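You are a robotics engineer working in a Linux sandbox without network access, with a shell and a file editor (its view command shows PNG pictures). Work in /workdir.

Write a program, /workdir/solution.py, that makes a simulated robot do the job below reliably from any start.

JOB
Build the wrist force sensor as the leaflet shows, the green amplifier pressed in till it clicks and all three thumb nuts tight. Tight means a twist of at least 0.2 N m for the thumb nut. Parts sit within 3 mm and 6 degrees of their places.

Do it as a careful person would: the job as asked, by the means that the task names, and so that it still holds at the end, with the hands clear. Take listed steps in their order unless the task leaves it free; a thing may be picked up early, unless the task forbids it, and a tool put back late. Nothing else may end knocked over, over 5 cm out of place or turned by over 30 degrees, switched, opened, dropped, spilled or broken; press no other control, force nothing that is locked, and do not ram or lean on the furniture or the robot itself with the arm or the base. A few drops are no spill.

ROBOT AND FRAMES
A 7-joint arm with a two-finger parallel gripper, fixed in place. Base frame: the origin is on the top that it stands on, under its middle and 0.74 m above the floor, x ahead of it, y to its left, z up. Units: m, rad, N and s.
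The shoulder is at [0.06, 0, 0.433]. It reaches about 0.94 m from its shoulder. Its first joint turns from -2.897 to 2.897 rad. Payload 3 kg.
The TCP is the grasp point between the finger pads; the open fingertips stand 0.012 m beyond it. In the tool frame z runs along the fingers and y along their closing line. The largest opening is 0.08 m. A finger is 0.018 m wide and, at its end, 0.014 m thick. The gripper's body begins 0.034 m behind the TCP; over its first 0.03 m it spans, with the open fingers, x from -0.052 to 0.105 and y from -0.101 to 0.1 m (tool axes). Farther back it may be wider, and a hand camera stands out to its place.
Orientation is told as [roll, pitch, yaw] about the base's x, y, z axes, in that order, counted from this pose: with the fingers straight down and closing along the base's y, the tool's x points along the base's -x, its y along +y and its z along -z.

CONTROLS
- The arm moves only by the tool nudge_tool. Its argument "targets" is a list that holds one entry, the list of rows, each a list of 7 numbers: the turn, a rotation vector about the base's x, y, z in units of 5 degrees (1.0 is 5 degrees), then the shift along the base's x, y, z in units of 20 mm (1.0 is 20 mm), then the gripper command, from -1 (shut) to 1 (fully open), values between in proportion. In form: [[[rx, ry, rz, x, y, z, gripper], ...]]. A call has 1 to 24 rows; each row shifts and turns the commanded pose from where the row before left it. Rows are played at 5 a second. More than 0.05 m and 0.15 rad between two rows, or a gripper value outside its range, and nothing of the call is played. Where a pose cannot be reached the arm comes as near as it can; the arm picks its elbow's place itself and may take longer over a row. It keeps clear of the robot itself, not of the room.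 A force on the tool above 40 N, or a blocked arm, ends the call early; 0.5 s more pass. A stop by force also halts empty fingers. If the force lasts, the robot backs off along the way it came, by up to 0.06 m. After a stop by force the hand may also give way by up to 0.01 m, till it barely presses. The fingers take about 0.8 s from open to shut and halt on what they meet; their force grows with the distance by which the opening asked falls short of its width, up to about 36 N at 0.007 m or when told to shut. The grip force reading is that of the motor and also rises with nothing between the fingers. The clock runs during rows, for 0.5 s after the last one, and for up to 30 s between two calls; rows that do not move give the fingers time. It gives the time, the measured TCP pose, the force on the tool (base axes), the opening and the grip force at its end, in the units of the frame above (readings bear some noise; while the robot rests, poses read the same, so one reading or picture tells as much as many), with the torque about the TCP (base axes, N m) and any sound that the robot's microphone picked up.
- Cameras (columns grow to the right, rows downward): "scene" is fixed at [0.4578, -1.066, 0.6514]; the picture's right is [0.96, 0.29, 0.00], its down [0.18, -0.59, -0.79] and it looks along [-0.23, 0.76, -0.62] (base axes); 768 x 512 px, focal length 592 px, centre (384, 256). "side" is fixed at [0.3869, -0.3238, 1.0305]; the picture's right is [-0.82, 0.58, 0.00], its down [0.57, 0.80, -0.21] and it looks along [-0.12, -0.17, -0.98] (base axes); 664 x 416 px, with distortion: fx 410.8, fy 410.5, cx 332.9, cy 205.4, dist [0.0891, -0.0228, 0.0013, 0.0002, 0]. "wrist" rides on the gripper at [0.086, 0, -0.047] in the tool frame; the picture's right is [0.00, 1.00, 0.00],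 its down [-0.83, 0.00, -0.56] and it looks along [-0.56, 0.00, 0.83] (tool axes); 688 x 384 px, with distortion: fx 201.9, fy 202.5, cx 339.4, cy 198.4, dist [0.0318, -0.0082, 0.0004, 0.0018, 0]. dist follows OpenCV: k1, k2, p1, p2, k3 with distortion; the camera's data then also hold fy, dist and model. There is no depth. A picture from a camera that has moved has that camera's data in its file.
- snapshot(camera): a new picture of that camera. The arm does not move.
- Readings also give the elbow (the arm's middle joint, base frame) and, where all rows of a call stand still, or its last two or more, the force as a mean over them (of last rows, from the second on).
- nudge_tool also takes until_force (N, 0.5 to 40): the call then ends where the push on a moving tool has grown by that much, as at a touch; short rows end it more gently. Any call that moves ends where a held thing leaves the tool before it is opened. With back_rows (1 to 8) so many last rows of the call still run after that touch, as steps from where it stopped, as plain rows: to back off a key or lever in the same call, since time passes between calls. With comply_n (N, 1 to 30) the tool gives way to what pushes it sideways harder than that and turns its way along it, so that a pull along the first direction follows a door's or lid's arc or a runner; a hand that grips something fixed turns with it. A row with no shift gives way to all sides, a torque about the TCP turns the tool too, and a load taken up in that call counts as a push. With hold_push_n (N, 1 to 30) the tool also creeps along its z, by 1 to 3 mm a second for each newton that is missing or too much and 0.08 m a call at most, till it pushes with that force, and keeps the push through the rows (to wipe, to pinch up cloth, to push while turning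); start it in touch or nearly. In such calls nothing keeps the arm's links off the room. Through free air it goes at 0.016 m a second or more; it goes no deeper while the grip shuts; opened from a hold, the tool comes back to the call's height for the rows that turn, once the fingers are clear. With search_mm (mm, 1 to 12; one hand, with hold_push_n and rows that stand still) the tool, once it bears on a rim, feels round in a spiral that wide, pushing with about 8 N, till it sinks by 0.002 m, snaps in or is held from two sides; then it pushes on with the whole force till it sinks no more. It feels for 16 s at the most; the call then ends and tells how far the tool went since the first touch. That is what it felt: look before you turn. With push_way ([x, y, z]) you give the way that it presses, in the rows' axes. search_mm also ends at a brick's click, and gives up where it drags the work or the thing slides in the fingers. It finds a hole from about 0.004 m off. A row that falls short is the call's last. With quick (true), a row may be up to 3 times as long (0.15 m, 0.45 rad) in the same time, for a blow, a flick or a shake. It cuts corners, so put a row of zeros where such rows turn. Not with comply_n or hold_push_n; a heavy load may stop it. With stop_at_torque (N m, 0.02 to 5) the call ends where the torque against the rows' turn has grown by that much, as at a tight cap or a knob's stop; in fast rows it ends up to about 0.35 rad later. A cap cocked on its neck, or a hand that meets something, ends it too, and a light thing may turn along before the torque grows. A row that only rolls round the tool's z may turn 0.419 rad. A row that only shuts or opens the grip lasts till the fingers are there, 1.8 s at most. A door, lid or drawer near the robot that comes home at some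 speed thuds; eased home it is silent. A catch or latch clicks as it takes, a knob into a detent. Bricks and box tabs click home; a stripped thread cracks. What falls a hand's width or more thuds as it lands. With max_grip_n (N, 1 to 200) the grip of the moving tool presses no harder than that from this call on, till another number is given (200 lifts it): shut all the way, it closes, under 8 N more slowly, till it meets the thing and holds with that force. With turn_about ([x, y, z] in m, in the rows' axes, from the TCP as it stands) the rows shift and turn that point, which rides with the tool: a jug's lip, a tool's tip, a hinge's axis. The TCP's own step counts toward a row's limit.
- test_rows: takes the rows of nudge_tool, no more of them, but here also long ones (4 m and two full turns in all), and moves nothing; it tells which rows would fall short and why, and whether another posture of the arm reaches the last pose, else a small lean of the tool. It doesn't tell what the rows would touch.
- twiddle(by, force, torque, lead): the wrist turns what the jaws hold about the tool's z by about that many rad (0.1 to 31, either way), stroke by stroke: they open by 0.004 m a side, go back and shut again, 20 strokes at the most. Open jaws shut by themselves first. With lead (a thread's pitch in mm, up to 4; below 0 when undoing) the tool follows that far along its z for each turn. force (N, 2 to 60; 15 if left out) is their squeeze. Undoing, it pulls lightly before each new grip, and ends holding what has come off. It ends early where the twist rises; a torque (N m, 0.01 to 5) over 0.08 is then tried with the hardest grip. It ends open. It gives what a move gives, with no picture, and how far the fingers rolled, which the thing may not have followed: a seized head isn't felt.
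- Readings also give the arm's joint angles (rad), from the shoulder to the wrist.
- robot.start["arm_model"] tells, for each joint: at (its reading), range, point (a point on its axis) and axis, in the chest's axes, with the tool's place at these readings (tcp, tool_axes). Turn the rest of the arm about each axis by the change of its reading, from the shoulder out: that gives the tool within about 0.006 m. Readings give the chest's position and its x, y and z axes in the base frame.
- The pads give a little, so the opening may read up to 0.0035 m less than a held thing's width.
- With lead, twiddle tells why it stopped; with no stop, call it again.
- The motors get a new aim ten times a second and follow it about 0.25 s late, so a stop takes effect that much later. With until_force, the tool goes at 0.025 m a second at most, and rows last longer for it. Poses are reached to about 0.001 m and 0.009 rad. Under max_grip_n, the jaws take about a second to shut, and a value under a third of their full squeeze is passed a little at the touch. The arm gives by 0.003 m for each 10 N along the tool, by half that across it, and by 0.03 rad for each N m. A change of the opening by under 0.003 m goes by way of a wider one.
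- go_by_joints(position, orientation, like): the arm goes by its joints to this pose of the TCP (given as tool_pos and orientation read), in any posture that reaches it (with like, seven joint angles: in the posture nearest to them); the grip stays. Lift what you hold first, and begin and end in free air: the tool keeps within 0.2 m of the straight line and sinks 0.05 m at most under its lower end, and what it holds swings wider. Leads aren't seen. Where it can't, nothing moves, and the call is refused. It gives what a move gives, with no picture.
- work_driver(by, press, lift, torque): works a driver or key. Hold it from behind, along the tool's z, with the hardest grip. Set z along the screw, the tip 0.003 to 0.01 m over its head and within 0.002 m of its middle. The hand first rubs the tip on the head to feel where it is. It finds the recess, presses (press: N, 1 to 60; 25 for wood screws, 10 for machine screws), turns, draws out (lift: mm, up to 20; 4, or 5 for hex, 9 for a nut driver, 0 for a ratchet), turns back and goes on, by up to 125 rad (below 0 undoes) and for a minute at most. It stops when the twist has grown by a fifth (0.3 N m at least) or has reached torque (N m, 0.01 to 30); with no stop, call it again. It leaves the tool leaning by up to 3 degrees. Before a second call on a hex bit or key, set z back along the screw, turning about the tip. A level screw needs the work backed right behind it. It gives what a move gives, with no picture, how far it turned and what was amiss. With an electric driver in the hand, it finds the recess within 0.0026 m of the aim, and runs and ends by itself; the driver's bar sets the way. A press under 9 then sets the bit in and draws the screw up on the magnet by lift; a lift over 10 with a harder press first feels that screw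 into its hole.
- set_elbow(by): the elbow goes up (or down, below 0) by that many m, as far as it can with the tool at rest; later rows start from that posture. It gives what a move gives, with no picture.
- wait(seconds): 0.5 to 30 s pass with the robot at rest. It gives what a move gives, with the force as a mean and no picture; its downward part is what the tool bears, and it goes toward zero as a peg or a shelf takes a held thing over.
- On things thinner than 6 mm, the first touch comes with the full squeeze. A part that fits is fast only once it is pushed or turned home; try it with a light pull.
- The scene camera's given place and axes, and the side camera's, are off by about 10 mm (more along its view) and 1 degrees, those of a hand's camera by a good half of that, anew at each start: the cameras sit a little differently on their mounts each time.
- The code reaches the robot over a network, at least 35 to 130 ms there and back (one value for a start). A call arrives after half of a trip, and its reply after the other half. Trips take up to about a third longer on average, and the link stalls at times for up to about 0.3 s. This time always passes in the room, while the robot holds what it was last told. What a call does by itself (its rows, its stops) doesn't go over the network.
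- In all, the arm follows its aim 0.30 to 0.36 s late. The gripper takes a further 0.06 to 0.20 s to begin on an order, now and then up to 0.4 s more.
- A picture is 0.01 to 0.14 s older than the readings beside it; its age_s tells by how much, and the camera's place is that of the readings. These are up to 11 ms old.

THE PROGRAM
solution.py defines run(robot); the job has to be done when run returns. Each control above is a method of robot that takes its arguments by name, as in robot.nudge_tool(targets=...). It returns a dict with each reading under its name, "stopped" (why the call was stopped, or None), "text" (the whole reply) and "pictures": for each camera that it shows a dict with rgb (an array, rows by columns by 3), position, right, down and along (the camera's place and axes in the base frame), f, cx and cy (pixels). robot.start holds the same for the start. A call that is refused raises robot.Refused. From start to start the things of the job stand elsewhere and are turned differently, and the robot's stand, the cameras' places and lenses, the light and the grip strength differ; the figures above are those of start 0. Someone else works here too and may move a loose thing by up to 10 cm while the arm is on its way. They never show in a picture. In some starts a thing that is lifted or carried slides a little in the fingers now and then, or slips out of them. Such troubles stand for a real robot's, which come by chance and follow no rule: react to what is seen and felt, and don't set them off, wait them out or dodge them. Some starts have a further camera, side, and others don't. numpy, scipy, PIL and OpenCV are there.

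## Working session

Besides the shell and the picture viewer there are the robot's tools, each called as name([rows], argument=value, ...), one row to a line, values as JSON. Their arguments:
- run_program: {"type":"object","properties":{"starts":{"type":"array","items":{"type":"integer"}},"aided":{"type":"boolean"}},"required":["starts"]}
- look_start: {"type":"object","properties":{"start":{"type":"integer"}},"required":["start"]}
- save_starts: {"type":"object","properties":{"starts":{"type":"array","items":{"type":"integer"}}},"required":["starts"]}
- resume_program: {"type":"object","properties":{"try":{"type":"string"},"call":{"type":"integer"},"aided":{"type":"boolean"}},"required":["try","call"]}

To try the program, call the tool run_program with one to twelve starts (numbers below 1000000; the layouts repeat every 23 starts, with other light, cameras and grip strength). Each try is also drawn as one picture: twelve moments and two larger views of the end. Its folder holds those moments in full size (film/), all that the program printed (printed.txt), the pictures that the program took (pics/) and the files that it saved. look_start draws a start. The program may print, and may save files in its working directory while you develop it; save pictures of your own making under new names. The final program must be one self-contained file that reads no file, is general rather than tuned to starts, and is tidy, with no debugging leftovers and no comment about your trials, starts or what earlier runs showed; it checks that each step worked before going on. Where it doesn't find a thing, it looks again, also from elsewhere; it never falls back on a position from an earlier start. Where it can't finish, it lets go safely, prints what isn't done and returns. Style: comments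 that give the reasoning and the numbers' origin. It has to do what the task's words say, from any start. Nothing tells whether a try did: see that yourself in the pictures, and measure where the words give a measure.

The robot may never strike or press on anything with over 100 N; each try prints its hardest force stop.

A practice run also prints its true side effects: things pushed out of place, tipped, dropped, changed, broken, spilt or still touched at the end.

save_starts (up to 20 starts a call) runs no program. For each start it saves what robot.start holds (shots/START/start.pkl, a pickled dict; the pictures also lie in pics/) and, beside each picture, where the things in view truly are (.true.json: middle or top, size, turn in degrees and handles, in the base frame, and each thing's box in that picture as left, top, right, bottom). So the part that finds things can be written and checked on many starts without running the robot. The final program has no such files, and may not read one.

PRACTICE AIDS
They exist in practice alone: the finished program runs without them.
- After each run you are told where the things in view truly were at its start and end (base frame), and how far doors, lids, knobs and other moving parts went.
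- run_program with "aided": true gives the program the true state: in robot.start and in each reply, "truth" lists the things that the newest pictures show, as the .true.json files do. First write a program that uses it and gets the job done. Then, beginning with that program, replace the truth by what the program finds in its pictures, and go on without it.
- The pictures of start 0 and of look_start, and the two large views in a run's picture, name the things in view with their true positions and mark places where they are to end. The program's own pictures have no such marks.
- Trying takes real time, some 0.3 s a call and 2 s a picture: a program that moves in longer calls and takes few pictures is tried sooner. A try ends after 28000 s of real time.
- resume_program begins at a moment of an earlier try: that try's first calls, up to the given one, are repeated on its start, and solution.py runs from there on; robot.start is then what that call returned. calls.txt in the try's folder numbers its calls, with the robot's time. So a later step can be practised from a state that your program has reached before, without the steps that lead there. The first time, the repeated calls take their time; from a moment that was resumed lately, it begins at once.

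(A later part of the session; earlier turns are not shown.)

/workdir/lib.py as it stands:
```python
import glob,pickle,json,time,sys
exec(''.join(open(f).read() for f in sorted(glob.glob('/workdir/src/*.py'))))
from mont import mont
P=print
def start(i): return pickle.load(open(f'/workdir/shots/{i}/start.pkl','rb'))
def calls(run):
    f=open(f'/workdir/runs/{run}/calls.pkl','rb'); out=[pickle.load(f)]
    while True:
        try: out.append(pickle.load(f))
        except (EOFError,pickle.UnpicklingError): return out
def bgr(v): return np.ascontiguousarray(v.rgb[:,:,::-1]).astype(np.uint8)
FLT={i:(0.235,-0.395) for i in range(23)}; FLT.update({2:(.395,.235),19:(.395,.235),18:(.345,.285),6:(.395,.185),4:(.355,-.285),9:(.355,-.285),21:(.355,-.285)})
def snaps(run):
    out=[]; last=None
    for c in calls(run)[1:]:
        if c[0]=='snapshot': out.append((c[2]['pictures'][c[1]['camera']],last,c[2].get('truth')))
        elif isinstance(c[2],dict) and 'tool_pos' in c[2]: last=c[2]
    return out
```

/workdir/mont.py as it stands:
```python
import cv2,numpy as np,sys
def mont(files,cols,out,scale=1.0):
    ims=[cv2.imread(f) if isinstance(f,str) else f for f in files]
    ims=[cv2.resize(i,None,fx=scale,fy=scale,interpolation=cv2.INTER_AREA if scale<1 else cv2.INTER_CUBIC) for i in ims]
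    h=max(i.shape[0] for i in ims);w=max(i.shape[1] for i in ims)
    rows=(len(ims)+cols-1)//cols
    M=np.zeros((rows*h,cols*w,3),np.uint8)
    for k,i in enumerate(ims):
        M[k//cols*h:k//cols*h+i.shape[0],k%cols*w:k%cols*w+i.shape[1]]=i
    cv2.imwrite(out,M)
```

```bash
cd /workdir; grep -n "RES" runs/017_start13/out.txt | head -150 | cut -c1-200 | awk 'NR>=60'; sed -n 875,975p runs/017_start13/out.txt | cut -c1-260
```

```text
267:RES grip load cap 17.0 18.0 14.9
272:RES way None
273:RES way (25, [60, 51, 51, 51, 51, 51, 51, 51, 51, 51, 51, 51, 51, 51, 51, 51, 51, 51, 51, 51, 51, 51, 51, 62, 62])
277:RES down load cap [ 0.09 -0.48  0.7 ] [-0.3  1.1 -0.2] True
282:RES shows load cap 0.86
283:RES fitted load cap 1 383.0
284:RES ---- step load cap 2 offset
285:RES plan load cap [ 257.6 -150.     5.8] 0 [300.   0.] 0.028 0.4 [-0.8  0.3  0.4  2.7  2.4 -0.2 -1.8]
300:RES grip load cap 17.1 18.0 14.2
301:RES inject offset [-1.63564945  0.1206548   0.        ]
306:RES way (23, [60, 51, 51, 51, 51, 51, 51, 51, 51, 51, 51, 51, 51, 51, 51, 51, 51, 51, 51, 51, 51, 62, 62])
314:RES down load cap [-0.08 -0.15  2.6 ] [ 0.3 -0.2  1.3] True
317:RES search load cap [-6.08  0.75  0.3 ] [ 1.5  -1.69  7.58] True
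322:RES shows load cap 0.7
323:RES fitted load cap 2 451.0
324:RES ---- step housing ring 0 offset
325:RES plan housing ring [ 311.8 -548.    15. ] 0 [0. 0.] 0.0143 0.4 [-1.1  0.5  0.   2.2  0.   0.4 -1.1]
335:RES grip housing ring 3.7 4.3 22.1
336:RES inject offset [-2.77717573  0.79997018  0.        ]
338:RES way (12, [75, 75, 75, 75, 90, 105, 123, 123, 123, 123, 123, 123])
340:RES DROPPED housing ring [ 261. -395.  123.] 468.9
356:RES locate housing ring [('ring', [295.6, -502.9, 22.9], 8, 0.93)]
370:RES locate housing ring [('ring', [295.5, -502.7, 23.3], 8, 0.94)]
371:RES truth [0.295, -0.503, 0.023] tilt 8 yaw -77.0 found [ 0.2955 -0.5027  0.0233] 8
372:RES plan housing ring [ 295.5 -502.7   23.3] 8 [-67. -15.] 0.0143 1.11 [-0.9  0.5 -0.1  2.4 -0.  -0.   0.2]
379:RES grip housing ring 5.0 4.3 22.2
381:RES way (4, [84, 84, 84, 78])
383:RES put down [ 376. -498.   36.] [-67. -25.]
400:RES locate housing ring [('ring', [324.5, -522.8, 15.1], 0, 0.96)]
401:RES truth [0.324, -0.523, 0.015] tilt 0 yaw -76.0 found [ 0.3245 -0.5228  0.0151] 0
402:RES plan housing ring [ 324.5 -522.8   15.1] 0 [-61.   0.] 0.0143 0.11 [-1.   0.6  0.   2.1  0.   0.5  0.1]
412:RES grip housing ring 4.1 4.3 22.0
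414:RES way (11, [75, 75, 75, 90, 104, 122, 122, 122, 122, 122, 123])
419:RES down housing ring [ 0.25 -0.47 -0.  ] [-0.2 -0.7  0.2] True
424:RES shows housing ring 0.49
425:RES fitted housing ring 0 589.1
426:RES ---- step tool plate 0 offset
427:RES plan tool plate [ 124.3 -607.8    3.5] 0 [0. 0.] 0.0394 0.4 [-1.5  0.7  0.   2.   0.   0.5 -1.5]
437:RES grip tool plate 28.7 29.4 21.4
438:RES inject offset [1.6250595  1.73908374 0.        ]
440:RES way (18, [64, 64, 64, 64, 64, 64, 64, 64, 76, 94, 112, 112, 111, 111, 112, 112, 112, 111])
444:RES in hand [-0.1 -1.8] [0.3 3. ] 0.69
448:RES down tool plate [ 0.49  0.12 31.9 ] [ 0.3  0.1 -1.9] True
451:RES search tool plate [-2.31  0.52  0.2 ] [-2.22  0.17  3.78] True
456:RES shows tool plate 0.95
457:RES fitted tool plate 0 627.8
458:RES ---- step preload bush 0 offset
459:RES plan preload bush [ 349.5 -427.5    7.4] 0 [120.   0.] 0.03 1.24 [-1.   0.5  0.   2.3  0.   0.3 -3.1]
469:RES grip preload bush 19.0 20.0 13.4
470:RES inject offset [-2.71536391 -0.97116694  0.        ]
472:RES way None
473:RES way (22, [53, 53, 53, 53, 53, 53, 53, 53, 53, 53, 53, 53, 53, 53, 53, 53, 53, 53, 64, 82, 100, 101])
478:RES down preload bush [ 1.47 -0.72  0.  ] [ 0.8 -1.7  4.1] True
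483:RES shows preload bush 0.41
484:RES fitted preload bush 0 662.1
485:RES ---- step preload bush 1 offset
486:RES plan preload bush [ 119.9 -334.9    7.4] 0 [195.   0.] 0.03 0.53 [-1.4  0.2  0.   2.8  0.   0.1  1.5]
498:RES grip preload bush 19.4 20.0 13.2
499:RES inject offset [ 1.27375269 -1.43941827  0.        ]
501:RES way (45, [52, 52, 52, 52, 52, 52, 52, 52, 52, 52, 52, 52, 52, 52, 52, 52, 52, 52, 52, 52, 52, 52, 52, 52, 52, 52, 52, 52, 52, 52, 52, 52, 52, 52, 52, 52, 52, 52, 52, 52, 52, 64, 82, 100, 100])
510:RES down preload bush [ 0.75 -0.08  0.1 ] [ 1.3 -1.1  4.2] True
515:RES shows preload bush 0.33
516:RES fitted preload bush 1 709.2
517:RES ---- step preload bush 2 offset
518:RES plan preload bush [ 387.1 -368.2    7.4] 0 [240.   0.] 0.03 0.4 [-0.8  0.4  0.   2.4  0.   0.3  1.3]
532:RES grip preload bush 19.5 20.0 13.2
533:RES inject offset [-2.56308967 -1.85629256  0.        ]
535:RES way (21, [52, 52, 52, 52, 52, 52, 52, 52, 52, 52, 52, 52, 52, 52, 52, 52, 52, 64, 82, 100, 100])
541:RES down preload bush [ 0.03 -0.65 25.1 ] [-0.1 -0.1  0.8] True
544:RES search preload bush [-3.87  0.35  0.  ] [-0.6   0.58  5.91] True
549:RES shows preload bush 0.32
550:RES fitted preload bush 2 757.2
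551:RES ---- step thumb nut 0 offset
552:RES plan thumb nut [ 114.2 -424.6    8. ] 0 [330.   0.] 0.036 0.47 [-1.4  0.3  0.   2.6  0.   0.2 -0.9]
564:RES grip thumb nut 24.9 26.0 12.8
565:RES inject offset [2.1645669  1.70132733 0.        ]
567:RES way (24, [52, 52, 52, 52, 52, 52, 52, 52, 52, 52, 52, 52, 52, 52, 52, 52, 52, 52, 52, 52, 68, 86, 100, 100])
571:RES down thumb nut [ 0.18 -0.15  2.  ] [ 0.3 -0.3  0.4] True
577:RES DROPPED thumb nut [ 280. -396.   94.] 795.5
593:RES locate thumb nut [(' nut', [378.0, -340.3, 8.1], 179, 0.84), (' nut', [232.1, -328.9, 13.1], 63, -0.48), (' nut', [464.9, -261.7, 12.0], 48, 0.17), (' nut', [443.3, -197.9, 8.3], 2, 0.11)]
613:RES locate thumb nut [(' nut', [378.3, -340.2, 8.0], 180, 0.92), (' nut', [454.9, -281.0, 10.1], 16, 0.28), (' nut', [489.3, -335.8, 8.3], 2, -0.2), (' nut', [456.7, -325.7, 8.4], 3, -0.46)]
614:RES truth [0.378, -0.341, 0.008] tilt 180 yaw 66.0 found [ 0.3783 -0.3402  0.008 ] 180
615:RES plan thumb nut [ 378.3 -340.2    8. ] 180 [242. -25.] 0.0351 18.97 [ 0.3  0.6 -0.8  2.5 -0.1  0.2  1.7]
623:RES grip thumb nut 0.1 25.1 0.0
646:RES locate thumb nut [(' nut', [312.5, -322.6, 8.1], 180, 0.94), (' nut', [456.2, -278.0, 9.2], 8, 0.23), (' nut', [489.4, -335.3, 8.5], 3, -0.21), (' nut', [455.5, -322.4, 8.6], 4, -0.48)]
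667:RES locate thumb nut [(' nut', [312.2, -322.3, 8.0], 180, 0.9), (' nut', [244.3, -320.7, 16.3], 49, -0.63), (' nut', [444.9, -206.7, 12.2], 51, 0.22), (' nut', [529.2, -512.5, 9.9], 14, 0.77)]
668:RES truth [0.312, -0.323, 0.008] tilt 180 yaw 69.0 found [ 0.3122 -0.3223  0.008 ] 180
669:RES plan thumb nut [ 312.2 -322.3    8. ] 180 [267. -25.] 0.0352 19.36 [ 0.3  0.7 -0.7  2.5  2.4 -0.  -1.1]
680:RES grip thumb nut 24.7 25.2 13.1
685:RES way (13, [61, 56, 57, 58, 59, 62, 60, 59, 59, 58, 58, 56, 55])
687:RES put down [ 333. -521.   19.] [-134.   50.]
 #696 nudge 1256.3 (1327) [278.3, -394.7, 98.1] [0.1, -0.2, 0.0] F [0.0, 0.1, -1.2] w 25.8 q [-1.1, 0.5, 0.0, 2.5, -0.0, 0.2, -1.1] 
 #697 nudge 1257.4 (1329) [278.1, -393.7, 97.8] [0.1, -0.2, 0.0] F [-0.1, 0.5, -1.3] w 25.8 q [-1.1, 0.5, 0.0, 2.5, -0.0, 0.2, -1.1] 
 #698 nudge 1258.5 (1330) [277.0, -394.2, 97.6] [0.1, -0.2, 0.0] F [-0.2, 0.3, -1.0] w 25.8 q [-1.1, 0.5, 0.0, 2.5, -0.0, 0.2, -1.1] 
 #699 nudge 1259.5 (1331) [278.2, -394.7, 97.3] [0.1, -0.2, 0.0] F [-0.1, -0.2, 0.7] w 25.8 q [-1.1, 0.5, 0.0, 2.5, -0.0, 0.2, -1.1] 
 #700 nudge 1260.6 (1333) [278.2, -394.7, 97.3] [0.1, -0.2, 0.0] F [-0.3, 0.4, 0.2] w 25.8 q [-1.1, 0.5, 0.0, 2.5, -0.0, 0.2, -1.1] 
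 #701 nudge 1262.1 (1335) [277.3, -394.9, 92.4] [0.0, -0.2, 0.0] F [0.0, 0.5, -0.9] w 25.3 q [-1.1, 0.5, 0.0, 2.5, -0.0, 0.1, -1.1] STOP
RES down thumb nut [-0.47 -0.45  0.1 ] [ 0.   0.5 -0.9] True
 #702 nudge 1264.2 (1341) [276.5, -394.9, 91.9] [0.0, -0.1, -146.0] F [-1.7, -2.5, -3.2] w 25.0 q [-0.5, 0.6, -0.4, 2.4, 0.9, 0.3, 0.8] 
 #703 nudge 1265.7 (1344) [276.5, -394.9, 91.9] [0.1, 0.0, -146.1] F [0.04, -0.14, -0.19] w 30.9 q [-0.6, 0.6, -0.4, 2.4, 0.9, 0.3, 0.8] 
 #704 nudge 1268.2 (1346) [276.7, -394.4, 92.4] [0.0, 0.2, 60.7] F [0.4, 1.2, -0.1] w 30.9 q [-1.3, 0.5, 0.1, 2.5, -0.4, 0.2, -1.8] 
 #705 nudge 1269.1 (1346) [276.8, -394.2, 92.4] [-0.1, 0.2, 60.3] F [-0.2, -1.5, -0.7] w 30.9 q [-1.3, 0.5, 0.1, 2.5, -0.4, 0.2, -1.8] 
 #706 nudge 1270.7 (1350) [276.8, -394.2, 91.5] [0.0, 0.1, 60.3] F [-0.85, 1.7, 0.72] w 24.7 q [-1.3, 0.5, 0.1, 2.5, -0.4, 0.2, -1.8] 
 #707 nudge 1273.2 (1358) [275.9, -395.6, 90.8] [0.0, -0.2, -128.1] F [-4.7, -2.5, -0.4] w 24.7 q [-0.6, 0.6, -0.3, 2.4, 0.8, 0.2, 0.6] 
 #708 nudge 1274.9 (1361) [275.9, -395.6, 90.8] [0.0, -0.1, -128.2] F [-0.04, -0.21, 0.15] w 30.9 q [-0.6, 0.6, -0.3, 2.4, 0.8, 0.2, 0.6] 
 #709 nudge 1277.4 (1363) [276.8, -394.4, 92.5] [0.1, 0.3, 63.7] F [-0.6, 0.1, -0.4] w 30.9 q [-1.3, 0.5, 0.1, 2.5, -0.5, 0.2, -1.8] 
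 #710 nudge 1278.3 (1363) [277.0, -394.4, 91.6] [0.0, 0.3, 63.3] F [1.1, 0.0, -0.4] w 30.9 q [-1.3, 0.5, 0.1, 2.5, -0.4, 0.2, -1.8] 
 #711 nudge 1280.4 (1367) [276.9, -394.4, 91.7] [0.1, 0.2, 63.3] F [-0.92, 1.46, 0.46] w 25.4 q [-1.3, 0.5, 0.1, 2.5, -0.4, 0.2, -1.8] 
 #712 nudge 1282.9 (1374) [275.9, -395.3, 91.1] [0.1, -0.2, -126.7] F [-1.8, -1.3, 0.7] w 25.3 q [-0.6, 0.6, -0.3, 2.4, 0.8, 0.2, 0.6] 
 #713 nudge 1284.6 (1377) [277.1, -394.8, 91.6] [0.1, -0.2, -126.2] F [-0.42, -0.76, -1.27] w 31.4 q [-0.6, 0.6, -0.3, 2.4, 0.8, 0.2, 0.6] 
 #714 nudge 1287.0 (1379) [276.8, -394.4, 91.2] [0.0, 0.2, 64.0] F [-0.5, -0.2, -1.0] w 31.4 q [-1.3, 0.5, 0.1, 2.5, -0.5, 0.2, -1.8] 
 #715 nudge 1287.9 (1379) [277.0, -394.2, 91.5] [0.0, 0.1, 63.6] F [-1.3, 0.5, 0.2] w 31.4 q [-1.3, 0.5, 0.1, 2.5, -0.5, 0.2, -1.8] 
 #716 nudge 1289.4 (1383) [276.8, -393.9, 90.1] [0.0, 0.1, 63.6] F [-0.85, 1.88, 0.97] w 25.5 q [-1.3, 0.5, 0.1, 2.5, -0.5, 0.2, -1.8] 
 #717 nudge 1291.9 (1391) [276.0, -395.4, 89.8] [0.0, -0.3, -126.4] F [-1.7, -3.9, -0.7] w 25.5 q [-0.6, 0.6, -0.3, 2.4, 0.8, 0.2, 0.6] 
 #718 nudge 1293.6 (1393) [276.0, -395.4, 89.7] [0.0, -0.2, -126.4] F [0.2, -0.19, -0.18] w 31.5 q [-0.6, 0.6, -0.3, 2.4, 0.8, 0.2, 0.6] 
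 #719 nudge 1296.1 (1395) [276.8, -394.5, 90.0] [0.0, 0.2, 64.7] F [0.2, 1.2, -0.9] w 31.5 q [-1.3, 0.5, 0.1, 2.5, -0.5, 0.2, -1.8] 
 #720 nudge 1297.0 (1396) [277.0, -394.4, 89.9] [-0.1, 0.1, 64.5] F [-0.5, -0.5, -0.2] w 31.5 q [-1.3, 0.5, 0.1, 2.5, -0.5, 0.2, -1.8] 
 #721 nudge 1299.1 (1400) [276.8, -394.3, 89.9] [0.0, 0.2, 64.4] F [-1.97, -0.57, 0.2] w 24.7 q [-1.3, 0.5, 0.1, 2.5, -0.5, 0.2, -1.8] 
 #722 nudge 1301.6 (1408) [276.3, -395.4, 89.4] [0.1, 0.0, -125.4] F [-3.3, -2.9, 0.0] w 24.7 q [-0.7, 0.6, -0.3, 2.4, 0.8, 0.2, 0.6] 
 #723 nudge 1302.9 (1409) [277.1, -395.1, 90.6] [0.1, 0.0, -125.0] F [-0.7, -0.56, -0.59] w 30.8 q [-0.7, 0.6, -0.3, 2.4, 0.7, 0.2, 0.6] 
 #724 nudge 1305.3 (1411) [277.4, -394.7, 90.1] [0.1, 0.2, 64.7] F [0.0, 0.3, 0.1] w 30.8 q [-1.3, 0.5, 0.1, 2.5, -0.5, 0.2, -1.8] 
 #725 nudge 1306.2 (1412) [277.2, -394.7, 90.1] [0.1, 0.1, 64.3] F [-0.9, -0.2, 0.4] w 30.8 q [-1.3, 0.5, 0.1, 2.5, -0.5, 0.2, -1.8] 
 #726 nudge 1307.7 (1415) [276.7, -394.7, 89.3] [0.1, 0.2, 64.2] F [-2.16, -0.1, 0.39] w 25.4 q [-1.3, 0.5, 0.1, 2.5, -0.5, 0.2, -1.8] 
 #727 nudge 1310.2 (1421) [276.3, -395.1, 88.6] [0.2, 0.0, -124.5] F [-2.0, -0.8, -0.1] w 25.4 q [-0.7, 0.6, -0.3, 2.4, 0.7, 0.2, 0.5] 
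 #728 nudge 1312.5 (1423) [277.9, -394.6, 89.7] [0.2, 0.0, -124.5] F [-0.13, -0.19, -0.33] w 31.4 q [-0.7, 0.6, -0.3, 2.4, 0.7, 0.2, 0.6] 
 #729 nudge 1315.0 (1425) [277.4, -394.6, 89.9] [0.1, 0.3, 64.6] F [0.2, -0.1, -1.0] w 31.4 q [-1.3, 0.5, 0.1, 2.5, -0.5, 0.2, -1.8] 
 #730 nudge 1315.8 (1426) [277.5, -394.8, 89.0] [0.1, 0.2, 64.2] F [-0.2, -0.3, -0.3] w 31.4 q [-1.3, 0.5, 0.1, 2.5, -0.5, 0.2, -1.8] 
 #731 nudge 1317.3 (1429) [276.5, -394.4, 88.6] [0.0, -0.1, 64.1] F [-0.19, 0.37, 0.02] w 25.3 q [-1.3, 0.5, 0.2, 2.5, -0.5, 0.2, -1.8] 
 #732 nudge 1319.9 (1436) [276.3, -395.3, 88.1] [0.1, -0.2, -125.1] F [-2.5, -0.3, 0.4] w 25.3 q [-0.6, 0.6, -0.3, 2.4, 0.8, 0.2, 0.5] 
 #733 nudge 1321.4 (1438) [276.9, -394.7, 89.0] [0.1, -0.2, -124.7] F [-0.22, -0.41, -0.64] w 31.3 q [-0.6, 0.6, -0.3, 2.4, 0.8, 0.2, 0.5] 
 #734 nudge 1323.9 (1440) [278.0, -394.4, 88.5] [0.2, 0.1, 63.5] F [-0.3, -0.6, 0.5] w 31.3 q [-1.3, 0.5, 0.1, 2.5, -0.4, 0.2, -1.8] 
 #735 nudge 1324.8 (1440) [278.0, -394.2, 88.4] [0.2, 0.0, 63.0] F [-0.4, -0.2, 0.3] w 31.3 q [-1.3, 0.5, 0.1, 2.5, -0.4, 0.2, -1.8] 
 #736 nudge 1326.2 (1443) [277.2, -393.7, 88.3] [0.3, 0.0, 63.0] F [-1.21, 1.87, 1.0] w 24.6 q [-1.3, 0.5, 0.1, 2.5, -0.4, 0.2, -1.8] 
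 #737 nudge 1328.8 (1451) [275.9, -395.8, 87.5] [0.0, 0.0, -127.0] F [-4.0, -2.6, -0.3] w 24.6 q [-0.6, 0.6, -0.3, 2.4, 0.8, 0.2, 0.6] 
 #738 nudge 1330.7 (1454) [275.9, -395.9, 87.5] [0.0, 0.0, -127.0] F [0.0, 0.03, -0.06] w 30.9 q [-0.6, 0.6, -0.3, 2.4, 0.8, 0.2, 0.6] 
 #739 nudge 1333.2 (1456) [277.3, -394.4, 88.1] [0.2, 0.2, 63.7] F [0.4, 0.3, -0.6] w 30.9 q [-1.3, 0.5, 0.1, 2.5, -0.5, 0.2, -1.8] 
 #740 nudge 1334.1 (1456) [277.3, -394.3, 88.0] [0.1, 0.1, 63.2] F [0.4, -0.7, -0.1] w 30.9 q [-1.3, 0.5, 0.1, 2.5, -0.5, 0.2, -1.8] 
 #741 nudge 1335.7 (1460) [276.8, -394.1, 87.9] [0.2, 0.1, 63.2] F [-0.42, 0.1, 0.22] w 25.2 q [-1.3, 0.5, 0.1, 2.5, -0.5, 0.2, -1.8] 
 #742 nudge 1338.1 (1468) [276.1, -395.1, 87.2] [0.1, 0.1, -125.9] F [-2.8, -1.9, 0.6] w 25.2 q [-0.6, 0.6, -0.3, 2.4, 0.8, 0.2, 0.6] 
 #743 nudge 1339.4 (1470) [276.9, -394.9, 87.2] [0.1, 0.1, -125.6] F [-0.73, -0.46, -0.1] w 31.2 q [-0.6, 0.6, -0.3, 2.4, 0.8, 0.2, 0.6] 
 #744 nudge 1341.9 (1471) [276.7, -394.9, 87.3] [0.2, 0.2, 63.5] F [0.2, 0.7, 0.1] w 31.2 q [-1.3, 0.5, 0.1, 2.5, -0.5, 0.2, -1.8] 
 #745 nudge 1342.8 (1472) [276.9, -394.7, 87.1] [0.2, 0.1, 63.2] F [0.0, 0.0, -0.3] w 31.2 q [-1.3, 0.5, 0.1, 2.5, -0.5, 0.2, -1.8] 
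 #746 nudge 1344.2 (1475) [276.5, -394.7, 86.5] [0.2, 0.1, 63.1] F [-1.97, -0.34, 0.47] w 25.4 q [-1.3, 0.5, 0.1, 2.5, -0.5, 0.2, -1.8] 
 #747 nudge 1346.9 (1483) [276.4, -394.9, 86.0] [0.2, 0.0, -125.0] F [-3.4, -1.7, 1.8] w 25.4 q [-0.7, 0.6, -0.3, 2.4, 0.8, 0.2, 0.5] 
 #748 nudge 1348.2 (1485) [277.0, -394.6, 87.0] [0.2, -0.1, -125.1] F [-0.58, -0.45, -0.22] w 31.4 q [-0.7, 0.6, -0.3, 2.4, 0.8, 0.2, 0.5] 
 #749 nudge 1350.7 (1487) [277.3, -394.9, 86.5] [0.1, 0.2, 63.9] F [0.2, 0.0, -0.3] w 31.4 q [-1.3, 0.5, 0.1, 2.5, -0.5, 0.2, -1.8] 
 #750 nudge 1351.5 (1488) [277.6, -394.4, 86.1] [0.0, 0.2, 63.5] F [0.5, 0.4, 0.2] w 31.4 q [-1.3, 0.5, 0.1, 2.5, -0.5, 0.2, -1.8] 
 #751 nudge 1353.0 (1491) [276.8, -394.2, 86.2] [0.1, 0.1, 63.4] F [-1.53, 2.0, 0.83] w 25.4 q [-1.3, 0.5, 0.1, 2.5, -0.5, 0.2, -1.8] 
 #752 nudge 1355.5 (1499) [276.0, -395.6, 85.5] [0.0, -0.1, -124.9] F [-5.1, -1.2, -0.1] w 25.4 q [-0.6, 0.6, -0.3, 2.4, 0.8, 0.2, 0.5] 
 #753 nudge 1357.8 (1502) [276.2, -395.6, 85.5] [0.1, -0.1, -125.0] F [-0.24, 0.03, 0.06] w 31.3 q [-0.6, 0.6, -0.3, 2.4, 0.8, 0.2, 0.5] 
 #754 nudge 1360.3 (1504) [277.5, -395.0, 86.0] [0.1, 0.2, 63.4] F [0.1, -1.0, 0.6] w 31.3 q [-1.3, 0.5, 0.1, 2.5, -0.5, 0.2, -1.8] 
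 #755 nudge 1361.2 (1504) [277.3, -394.8, 85.7] [0.1, 0.2, 63.0] F [0.2, -0.7, 0.2] w 31.3 q [-1.3, 0.5, 0.1, 2.5, -0.5, 0.2, -1.8] 
 #756 nudge 1362.7 (1508) [276.7, -394.5, 84.7] [0.2, 0.1, 62.9] F [-2.35, 1.42, 0.86] w 25.1 q [-1.3, 0.5, 0.1, 2.5, -0.5, 0.2, -1.8] 
 #757 nudge 1365.5 (1518) [276.5, -395.0, 84.0] [0.1, 0.0, -125.4] F [-2.9, -0.2, -0.7] w 24.9 q [-0.7, 0.6, -0.3, 2.4, 0.8, 0.2, 0.5] 
 #758 nudge 1367.6 (1521) [277.5, -394.8, 85.1] [0.2, 0.0, -125.5] F [-0.34, -0.15, -0.41] w 31.3 q [-0.7, 0.6, -0.3, 2.4, 0.8, 0.2, 0.5] 
 #759 nudge 1370.2 (1523) [277.7, -394.5, 85.5] [0.0, 0.2, 63.1] F [-0.5, 0.3, -0.5] w 31.3 q [-1.3, 0.5, 0.1, 2.5, -0.5, 0.2, -1.8] 
 #760 nudge 1371.0 (1523) [278.0, -394.5, 84.5] [0.0, 0.2, 62.9] F [-1.0, 0.1, -0.1] w 31.3 q [-1.3, 0.6, 0.1, 2.5, -0.5, 0.2, -1.8] 
 #761 nudge 1372.6 (1527) [276.9, -394.1, 84.6] [0.1, 0.2, 62.9] F [-0.88, 0.43, 0.29] w 25.5 q [-1.3, 0.6, 0.1, 2.5, -0.5, 0.2, -1.8] 
 #762 nudge 1374.3 (1532) [277.0, -395.0, 84.2] [0.0, -0.2, -18.3] F [0.0, 0.6, -0.1] w 24.9 q [-1.0, 0.5, -0.0, 2.5, 0.1, 0.1, -0.8] STOP stopped in row 5: the torque grew by the amount asked; the commanded pose is now the measured one
 #763 nudge 1375.4 (1535) [277.0, -395.0, 84.2] [0.0, -0.2, -17.7] F [0.26, 0.3, 0.12] w 24.8 q [-1.0, 0.5, -0.0, 2.5, 0.1, 0.1, -0.8] 
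 #764 nudge 1380.4 (1548) [277.0, -395.1, 84.1] [-0.1, -0.2, -40.7] F [0.6, 0.4, -0.2] w 24.8 q [-1.0, 0.5, -0.1, 2.5, 0.2, 0.1, -0.5] STOP stopped in row 11: the torque grew by the amount asked; the commanded pose is now the measured one
 #765 nudge 1381.3 (1551) [277.0, -395.1, 84.1] [-0.1, -0.2, -40.5] F [-0.14, -0.07, 0.47] w 24.8 q [-1.0, 0.5, -0.1, 2.5, 0.2, 0.1, -0.5] 
 #766 nudge 1382.2 (1553) [277.0, -395.1, 84.1] [0.0, -0.2, -40.5] F [-0.36, -0.23, 0.34] w 24.8 q [-1.0, 0.5, -0.1, 2.5, 0.2, 0.1, -0.5] 
 #767 nudge 1383.0 (1556) [277.0, -395.1, 84.1] [0.0, -0.2, -40.5] F [0.22, -0.5, 0.22] w 24.8 q [-1.0, 0.5, -0.1, 2.5, 0.2, 0.1, -0.5] 
RES twist 0.023 38.8 [-0.3 -0.2 -0.2]
 #768 nudge 1384.3 (1557) [277.0, -395.1, 84.0] [-0.1, -0.2, -40.5] F [0.13, -0.15, -0.05] w 30.9 q [-1.0, 0.5, -0.1, 2.5, 0.2, 0.1, -0.5] 
 #769 nudge 1386.2 (1558) [276.6, -395.5, 83.9] [0.0, 0.4, 85.9] F [-0.1, 0.7, -0.2] w 30.9 q [-1.4, 0.6, 0.2, 2.4, -0.7, 0.2, -2.1] 
 #770 nudge 1387.1 (1559) [277.2, -395.0, 83.8] [0.2, -0.1, 85.9] F [0.3, 1.6, 0.6] w 30.9 q [-1.4, 0.6, 0.2, 2.4, -0.6, 0.2, -2.1] 
 #771 nudge 1389.2 (1563) [276.6, -395.0, 83.8] [0.2, -0.1, 85.8] F [-0.67, 0.1, 0.48] w 25.6 q [-1.4, 0.6, 0.2, 2.4, -0.6, 0.2, -2.1] 
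 #772 nudge 1390.1 (1565) [276.7, -394.8, 84.2] [0.1, -0.2, 76.4] F [-1.6, 0.5, 0.6] w 25.6 q [-1.4, 0.6, 0.2, 2.4, -0.6, 0.2, -2.0] STOP stopped in row 3: the torque grew by the amount asked; the commanded pose is now the measured one
 #773 nudge 1391.2 (1568) [276.7, -394.6, 84.2] [0.2, -0.3, 77.1] F [0.02, 0.1, 0.69] w 24.8 q [-1.4, 0.6, 0.2, 2.4, -0.6, 0.2, -2.0] 
 #774 nudge 1392.6 (1572) [276.7, -394.6, 84.2] [0.2, -0.3, 72.4] F [-0.9, -0.8, 0.4] w 24.8 q [-1.4, 0.6, 0.2, 2.4, -0.6, 0.2, -1.9] STOP stopped in row 3: the torque grew by the amount asked; the commanded pose is now the measured one
 #775 nudge 1393.4 (1574) [276.7, -394.6, 84.2] [0.2, -0.3, 72.6] F [0.26, 0.16, 0.35] w 24.8 q [-1.4, 0.6, 0.2, 2.4, -0.6, 0.2, -1.9] 
 #776 nudge 1394.3 (1576) [276.7, -394.6, 84.2] [0.2, -0.3, 72.6] F [0.04, 0.08, 0.21] w 24.8 q [-1.4, 0.6, 0.2, 2.4, -0.6, 0.2, -1.9] 
 #777 nudge 1395.2 (1578) [276.7, -394.6, 84.2] [0.1, -0.3, 72.7] F [0.15, 0.22, 0.39] w 24.8 q [-1.4, 0.6, 0.2, 2.4, -0.6, 0.2, -1.9] 
RES twist 0.007 42.1 [-0.6  0.3 -0.1]
 #778 nudge 1396.7 (1580) [276.7, -394.6, 84.1] [0.1, -0.3, 72.7] F [0.14, -0.08, 0.13] w 30.7 q [-1.4, 0.6, 0.2, 2.4, -0.6, 0.2, -1.9] 
 #779 nudge 1398.0 (1581) [276.6, -394.4, 84.0] [0.0, -0.3, 121.2] F [0.1, -0.3, 0.4] w 30.7 q [-1.5, 0.6, 0.3, 2.4, -0.8, 0.2, -2.6] 
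 #780 nudge 1398.9 (1581) [276.7, -394.4, 84.0] [-0.1, -0.3, 120.9] F [0.5, 0.1, 0.2] w 30.7 q [-1.5, 0.6, 0.3, 2.4, -0.8, 0.2, -2.6] 
 #781 nudge 1401.0 (1586) [276.6, -395.1, 84.0] [0.0, 0.1, 120.9] F [-2.14, -0.69, 0.1] w 25.4 q [-1.5, 0.6, 0.3, 2.4, -0.8, 0.2, -2.6] 
 #782 nudge 1402.1 (1590) [276.7, -395.2, 84.1] [0.0, 0.0, 97.0] F [-1.0, 1.7, 0.2] w 25.4 q [-1.4, 0.6, 0.2, 2.4, -0.7, 0.2, -2.2] STOP stopped in row 3: the torque grew by the amount asked; the commanded pose is now the measured one
 #783 nudge 1403.2 (1592) [276.7, -395.3, 84.1] [0.0, 0.0, 97.2] F [-0.4, 0.63, 0.37] w 25.2 q [-1.4, 0.6, 0.2, 2.4, -0.7, 0.2, -2.2] 
 #784 nudge 1407.7 (1603) [276.3, -395.8, 84.0] [0.1, -0.1, 68.2] F [1.0, 0.6, -0.1] w 24.9 q [-1.3, 0.6, 0.2, 2.4, -0.6, 0.2, -1.8] STOP stopped in row 14: the torque grew by the amount asked; the commanded pose is now the measured one
 #785 nudge 1408.6 (1606) [276.3, -395.8, 84.0] [0.1, -0.1, 68.5] F [0.07, -0.19, 0.11] w 24.9 q [-1.3, 0.6, 0.2, 2.4, -0.6, 0.2, -1.8] 
 #786 nudge 1409.5 (1608) [276.3, -395.8, 84.0] [0.1, -0.1, 68.6] F [-0.17, -0.21, 0.3] w 24.9 q [-1.3, 0.6, 0.2, 2.4, -0.6, 0.2, -1.8] 
 #787 nudge 1410.4 (1610) [276.3, -395.8, 84.0] [0.1, -0.1, 68.6] F [-0.04, 0.11, 0.15] w 24.9 q [-1.3, 0.6, 0.2, 2.4, -0.6, 0.2, -1.8] 
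RES twist 0.0 45.6 [-1.  -0.9 -0.3]
 #788 nudge 1411.9 (1612) [276.3, -395.7, 83.9] [0.1, -0.1, 68.6] F [-0.14, 0.06, -0.05] w 30.7 q [-1.3, 0.6, 0.2, 2.4, -0.6, 0.2, -1.8] 
 #789 nudge 1413.2 (1613) [276.5, -395.7, 83.9] [-0.2, 0.0, 120.3] F [-0.2, -0.3, 0.4] w 30.7 q [-1.5, 0.6, 0.3, 2.4, -0.8, 0.2, -2.6] 
 #790 nudge 1414.0 (1613) [277.5, -395.3, 85.0] [-0.1, 0.0, 120.0] F [0.6, 0.7, 0.3] w 30.7 q [-1.5, 0.6, 0.3, 2.4, -0.8, 0.2, -2.5] 
 #791 nudge 1415.5 (1616) [277.0, -395.5, 85.0] [-0.1, 0.0, 120.0] F [-0.48, -0.3, 0.19] w 25.6 q [-1.5, 0.6, 0.3, 2.4, -0.8, 0.2, -2.5] 
 #792 nudge 1416.3 (1617) [277.0, -395.5, 85.1] [0.0, -0.1, 119.6] F [0.0, 0.2, 0.5] w 25.6 q [-1.5, 0.6, 0.3, 2.4, -0.8, 0.2, -2.5] STOP stopped in row 2: the torque grew by the amount asked; the commanded pose is now the measured one
```

```bash
cd /workdir; cat > t17.py <<'E'
from lib import *
C=calls('017_start13')
for n in range(761,830):
    c=C[n]
    if isinstance(c[2],dict) and 'torque' in c[2] and c[2]['stopped']: print(n,{k:v for k,v in c[1].items() if k!='targets'},c[2]['torque'],c[2]['orientation'][2],c[2]['stopped'])
print(C[764][2]['text'])
T=[t for t in snaps('017_start13')[-1][2] if 'nut' in t['name']]; print(T)
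E
python t17.py; for s in 1 4; do echo == $s; grep -n "RES\|STOP\|REFUSED" runs/017_start$s/out.txt | cut -c1-250 | head -40; done
```

```text
762 {'stop_at_torque': 0.08} [-0.02, 0.04, -0.08] -0.319 stopped in row 5: the torque grew by the amount asked; the commanded pose is now the measured one
764 {'stop_at_torque': 0.27} [-0.07, -0.05, -0.08] -0.711 stopped in row 11: the torque grew by the amount asked; the commanded pose is now the measured one
772 {'stop_at_torque': 0.08} [-0.07, 0.06, 0.1] 1.333 stopped in row 3: the torque grew by the amount asked; the commanded pose is now the measured one
774 {'stop_at_torque': 0.27} [-0.04, -0.1, -0.05] 1.264 stopped in row 3: the torque grew by the amount asked; the commanded pose is now the measured one
782 {'stop_at_torque': 0.08} [0.03, 0.06, -0.03] 1.693 stopped in row 3: the torque grew by the amount asked; the commanded pose is now the measured one
784 {'stop_at_torque': 0.27} [0.01, 0.01, -0.11] 1.19 stopped in row 14: the torque grew by the amount asked; the commanded pose is now the measured one
792 {'stop_at_torque': 0.08} [-0.03, 0.08, -0.07] 2.087 stopped in row 2: the torque grew by the amount asked; the commanded pose is now the measured one
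794 {'stop_at_torque': 0.27} [0.04, -0.04, -0.13] 1.71 stopped in row 11: the torque grew by the amount asked; the commanded pose is now the measured one
802 {'stop_at_torque': 0.08} [0.03, 0.01, -0.02] 2.223 stopped in row 2: the torque grew by the amount asked; the commanded pose is now the measured one
804 {'stop_at_torque': 0.27} [0.01, 0.03, -0.05] 2.195 stopped in row 3: the torque grew by the amount asked; the commanded pose is now the measured one
812 {'stop_at_torque': 0.08} [0.02, -0.03, 0.02] 2.218 stopped in row 2: the torque grew by the amount asked; the commanded pose is now the measured one
814 {'stop_at_torque': 0.27} [-0.02, 0.03, -0.07] 2.197 stopped in row 3: the torque grew by the amount asked; the commanded pose is now the measured one
822 {'stop_at_torque': 0.08} [0.04, -0.11, 0.15] 2.157 stopped in row 2: the torque grew by the amount asked; the commanded pose is now the measured one
824 {'stop_at_torque': 0.27} [-0.01, 0.01, -0.04] 2.164 stopped in row 3: the torque grew by the amount asked; the commanded pose is now the measured one
time: 1380.4
tool_pos: [0.277, -0.3951, 0.0841]
orientation: [-0.002, -0.003, -0.711]
ft_force: [0.6, 0.4, -0.2]
torque: [-0.07, -0.05, -0.08]
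gripper_width: 0.0248
finger_force: 21.9
joint angles: [-0.963, 0.541, -0.058, 2.475, 0.239, 0.127, -0.541]
elbow: [0.1899, -0.1978, 0.6605]
joints allow a turn about the tool's z of: [3.316, -4.189]
chest position: [-0.0, -0.0002, 0.4331]
chest axes: [[1.0, 0.0, 0.0001], [0.0, 1.0, 0.0], [-0.0001, 0.0, 1.0]]
stopped in row 11: the torque grew by the amount asked; the commanded pose is now the measured one
[{'name': 'thumb nut', 'centre': [0.278, -0.394, 0.076], 'size': [0.026, 0.026, 0.016], 'yaw': 19.0, 'tilt': 0, 'foot_top_z': [0.068, 0.084]}, {'name': 'thumb nut', 'centre': [0.408, -0.43, 0.008], 'size': [0.026, 0.026, 0.016], 'yaw': -59.0, 'tilt': 0, 'foot_top_z': [0.0, 0.016]}, {'name': 'thumb nut', 'centre': [0.347, -0.27, 0.008], 'size': [0.026, 0.026, 0.016], 'yaw': -80.0, 'tilt': 0, 'foot_top_z': [0.0, 0.016]}]
== 1
1:RES start 1
35:RES flange [ 235.85 -395.13] 0.0693955738227708 [ -7.9   0.6   6.6   5.5   3.4 -12.5]
36:RES parts 15 [(' cap', [325.0, -99.0]), ('bush', [262.0, -89.0]), ('cell', [337.0, -252.0]), ('fier', [267.0, -231.0]), ('late', [142.0, -571.0]), ('ring', [313.0, -594.0]), (' nut', [209.0, -174.0]), (' cap', [376.0, -489.0]), ('cell', [69.0, -46
37:RES ---- step amplifier 0 tumble
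38:RES plan amplifier [ 266.9 -231.     8. ] 0 [0. 0.] 0.031 0.4 [-0.8  0.2 -0.   2.8 -0.   0.1 -0.8]
49:RES grip amplifier 21.6 21.0 12.7
56:RES DROPPED amplifier [ 263. -257.   99.] 72.2
80:RES locate amplifier [('fier', [279.4, -254.2, 8.1], 180, 0.69)]
81:RES truth [0.279, -0.254, 0.008] tilt 180 yaw -169.0 found [ 0.2794 -0.2542  0.0081] 180
82:RES plan amplifier [ 279.4 -254.2    8.1] 180 [-79. -25.] 0.0311 19.33 [ 0.7  0.7 -0.9  2.7  2.6  0.2 -1.2]
89: #79 nudge 120.9 (129) [272.6, -215.1, 121.0] [0.4, -25.0, -79.6] F [-0.6, -0.3, -0.2] w 31.5 q [0.7, 0.7, -0.9, 2.7, 2.6, 0.2, -1.2] STOP the upper arm leant on something, up to 65 N hardest press of base, trunk or arm so far: 65 N stopped in row
90:RES plan amplifier [ 279.4 -254.2    8.1] 180 [-79. -25.] 0.0311 18.93 [ 0.7  0.7 -0.9  2.7  2.6  0.2 -1.2]
101: #90 nudge 139.9 (144) [272.2, -215.0, 124.8] [-0.1, -24.8, -78.7] F [-0.3, -0.6, -0.2] w 31.5 q [0.7, 0.7, -0.9, 2.7, 2.5, 0.2, -1.1] STOP the upper arm leant on something, up to 51 N hardest press of base, trunk or arm so far: 65 N stopped in r
102:RES plan amplifier [ 279.4 -254.2    8.1] 180 [-79. -25.] 0.0311 18.93 [ 0.7  0.7 -0.9  2.7  2.6  0.2 -1.2]
113: #101 nudge 158.5 (159) [272.7, -214.0, 124.6] [0.1, -24.9, -78.9] F [-0.2, 0.4, -1.1] w 31.5 q [0.7, 0.7, -0.9, 2.7, 2.6, 0.2, -1.2] STOP the upper arm leant on something, up to 71 N hardest press of base, trunk or arm so far: 70 N stopped in ro
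114:RES plan amplifier [ 279.4 -254.2    8.1] 180 [-79. -25.] 0.0311 18.93 [ 0.7  0.7 -0.9  2.7  2.6  0.2 -1.2]
125: #112 nudge 177.5 (174) [272.3, -213.9, 122.3] [0.1, -24.8, -78.9] F [0.3, 0.0, -0.2] w 31.5 q [0.7, 0.7, -0.9, 2.7, 2.6, 0.2, -1.2] STOP the upper arm leant on something, up to 65 N hardest press of base, trunk or arm so far: 70 N stopped in row
126:RES plan amplifier [ 279.4 -254.2    8.1] 180 [-79. -25.] 0.0311 18.93 [ 0.7  0.7 -0.9  2.7  2.6  0.2 -1.2]
137: #123 nudge 197.1 (189) [273.7, -212.8, 123.2] [0.6, -24.7, -79.1] F [0.0, 0.1, -0.1] w 31.5 q [0.7, 0.7, -0.9, 2.7, 2.6, 0.2, -1.2] STOP the upper arm leant on something, up to 114 N hardest press of base, trunk or arm so far: 114 N stopped in r
138:RES plan amplifier [ 279.4 -254.2    8.1] 180 [-79. -25.] 0.0311 18.93 [ 0.7  0.7 -0.9  2.7  2.6  0.2 -1.2]
149: #134 nudge 215.5 (204) [272.6, -214.2, 123.8] [-0.1, -24.9, -78.8] F [0.4, 0.3, 0.0] w 31.5 q [0.7, 0.7, -0.9, 2.7, 2.6, 0.2, -1.2] STOP the upper arm leant on something, up to 46 N hardest press of base, trunk or arm so far: 114 N stopped in ro
150:RES plan amplifier [ 279.4 -254.2    8.1] 180 [-79. -25.] 0.0311 18.93 [ 0.7  0.7 -0.9  2.7  2.6  0.2 -1.2]
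161: #145 nudge 234.2 (218) [272.4, -214.7, 122.2] [0.0, -25.0, -79.0] F [0.3, 0.6, -0.2] w 31.5 q [0.7, 0.7, -0.9, 2.7, 2.6, 0.2, -1.2] STOP the upper arm leant on something, up to 73 N hardest press of base, trunk or arm so far: 114 N stopped in ro
== 4
1:RES start 4
35:RES flange [ 354.53 -285.21] 270.13510096209865 [ 1.7 -1.1 -7.2 -2.8  3.8 14.3]
36:RES parts 15 [('cell', [573.0, -173.0]), (' cap', [364.0, -455.0]), ('cell', [654.0, -266.0]), ('ring', [188.0, -381.0]), ('bush', [559.0, -272.0]), ('fier', [318.0, -166.0]), ('cell', [566.0, -371.0]), (' nut', [418.0, -134.0]), ('late', [191.0, 
37:RES plan amplifier [ 317.7 -165.5    8. ] 0 [-90.   0.] 0.031 1.25 [-0.6  0.2 -0.   2.8 -0.   0.1  1. ]
48:RES grip amplifier 0.1 21.0 17.7
71:RES locate amplifier [('fier', [365.1, -94.6, 8.0], 0, 0.89)]
92:RES locate amplifier [('fier', [365.2, -94.0, 8.2], 179, 0.85)]
93:RES truth [0.365, -0.095, 0.008] tilt 0 yaw -38.0 found [ 0.3652 -0.094   0.0082] 179
94:RES plan amplifier [365.2 -94.    8.2] 179 [ 54. -25.] 0.031 21.63 [-1.7  0.5  1.   2.8 -0.   0.1 -1.7]
103:RES grip amplifier 21.9 21.0 12.8
107:RES way None
108:RES way None
109:RES way None
110:RES way None
111:RES way None
112:RES way None
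113:RES high way
118:RES put down [ 668. -135.   18.] [-81.  50.]
120: #102 nudge 182.9 (201) [668.1, -133.8, 17.9] [0.1, 50.2, -80.7] F [-0.1, 0.7, 0.4] w 21.9 q [-0.7, 1.3, 0.4, 1.2, 0.3, 1.2, 0.8] STOP
146:RES locate amplifier [('fier', [666.4, -129.1, 10.6], 90, 0.93)]
147:RES truth [0.667, -0.129, 0.011] tilt 90 yaw -171.0 found [ 0.6664 -0.1291  0.0106] 90
148:RES plan amplifier [ 666.4 -129.1   10.6] 90 [-258.  -25.] 0.0311 3.75 [-0.6  0.8  0.3  1.6  0.2  0.9 -2.3]
157:RES grip amplifier 21.6 21.1 12.1
159:RES way (34, [58, 58, 58, 59, 59, 59, 59, 59, 59, 59, 59, 59, 59, 59, 59, 59, 59, 58, 58, 58, 57, 57, 56, 56, 55, 55, 54, 54, 53, 52, 52, 51, 51, 51])
161: #138 nudge 250.3 (265) [670.6, -142.0, 51.2] [0.4, 44.4, -106.8] F [0.0, 0.4, 0.6] w 0.1 q [-0.2, 1.0, -0.2, 1.6, 1.2, 1.1, 0.6] STOP stopped in row 8: the held thing left the tool; the commanded pose is now the measured one
162:RES DROPPED amplifier [ 671. -142.   51.] 250.3
189:RES locate amplifier [('fier', [662.5, -150.0, 8.1], 0, 0.8)]
190:RES truth [0.663, -0.15, 0.008] tilt 0 yaw 22.0 found [ 0.6625 -0.15    0.0081] 0
191:RES plan amplifier [ 662.5 -150.     8.1] 0 [-68.   0.] 0.031 0.44 [-0.2  0.7 -0.   1.9  0.   0.5  0.9]
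203:RES grip amplifier 21.4 21.0 12.2
205:RES way (22, [56, 56, 56, 56, 56, 56, 56, 56, 56, 56, 56, 56, 56, 56, 56, 60, 78, 96, 104, 104, 96, 78])
209: #180 nudge 323.9 (337) [354.8, -286.2, 47.8] [-0.2, 0.0, -90.1] F [0.4, -0.3, 1.3] w 21.4 q [-0.7, 0.6, 0.0, 2.5, 0.1, -0.0, 0.7] STOP
210:RES down amplifier [ 0.27 -0.2   5.4 ] [ 0.4 -0.3  1.3] False
213:RES search amplifier [ 0.27 -1.2   4.9 ] [-0.85 -0.39  7.87] False
215:RES way (31, [68, 86, 104, 104, 86, 68, 56, 56, 56, 56, 56, 56, 56, 56, 56, 56, 56, 56, 56, 56, 56, 56, 56, 56, 56, 56, 56, 56, 56, 56, 56])
216: #184 nudge 345.8 (366) [372.1, -344.6, 90.0] [-0.4, 0.2, -93.0] F [-0.6, -0.2, -0.2] w 21.2 q [-0.7, 0.5, -0.1, 2.4, 0.2, 0.2, 0.7] STOP stopped in row 7: the force on the tool passed its limit at 40 N (the readings are from after the stop); the
217:RES high way
222:RES put down [ 666. -126.   20.] [-93.   0.]
224: #190 nudge 361.5 (383) [667.1, -125.6, 22.2] [-0.1, 0.1, -93.2] F [0.8, -0.6, 0.5] w 21.1 q [-0.2, 0.9, -0.0, 1.8, 0.0, 0.4, 1.4] STOP
260:RES flange [ 344.81 -290.7 ] 271.0278308555455 [ 2.1 -1.3 -7.2 -3.8  2.1 15.3]
```

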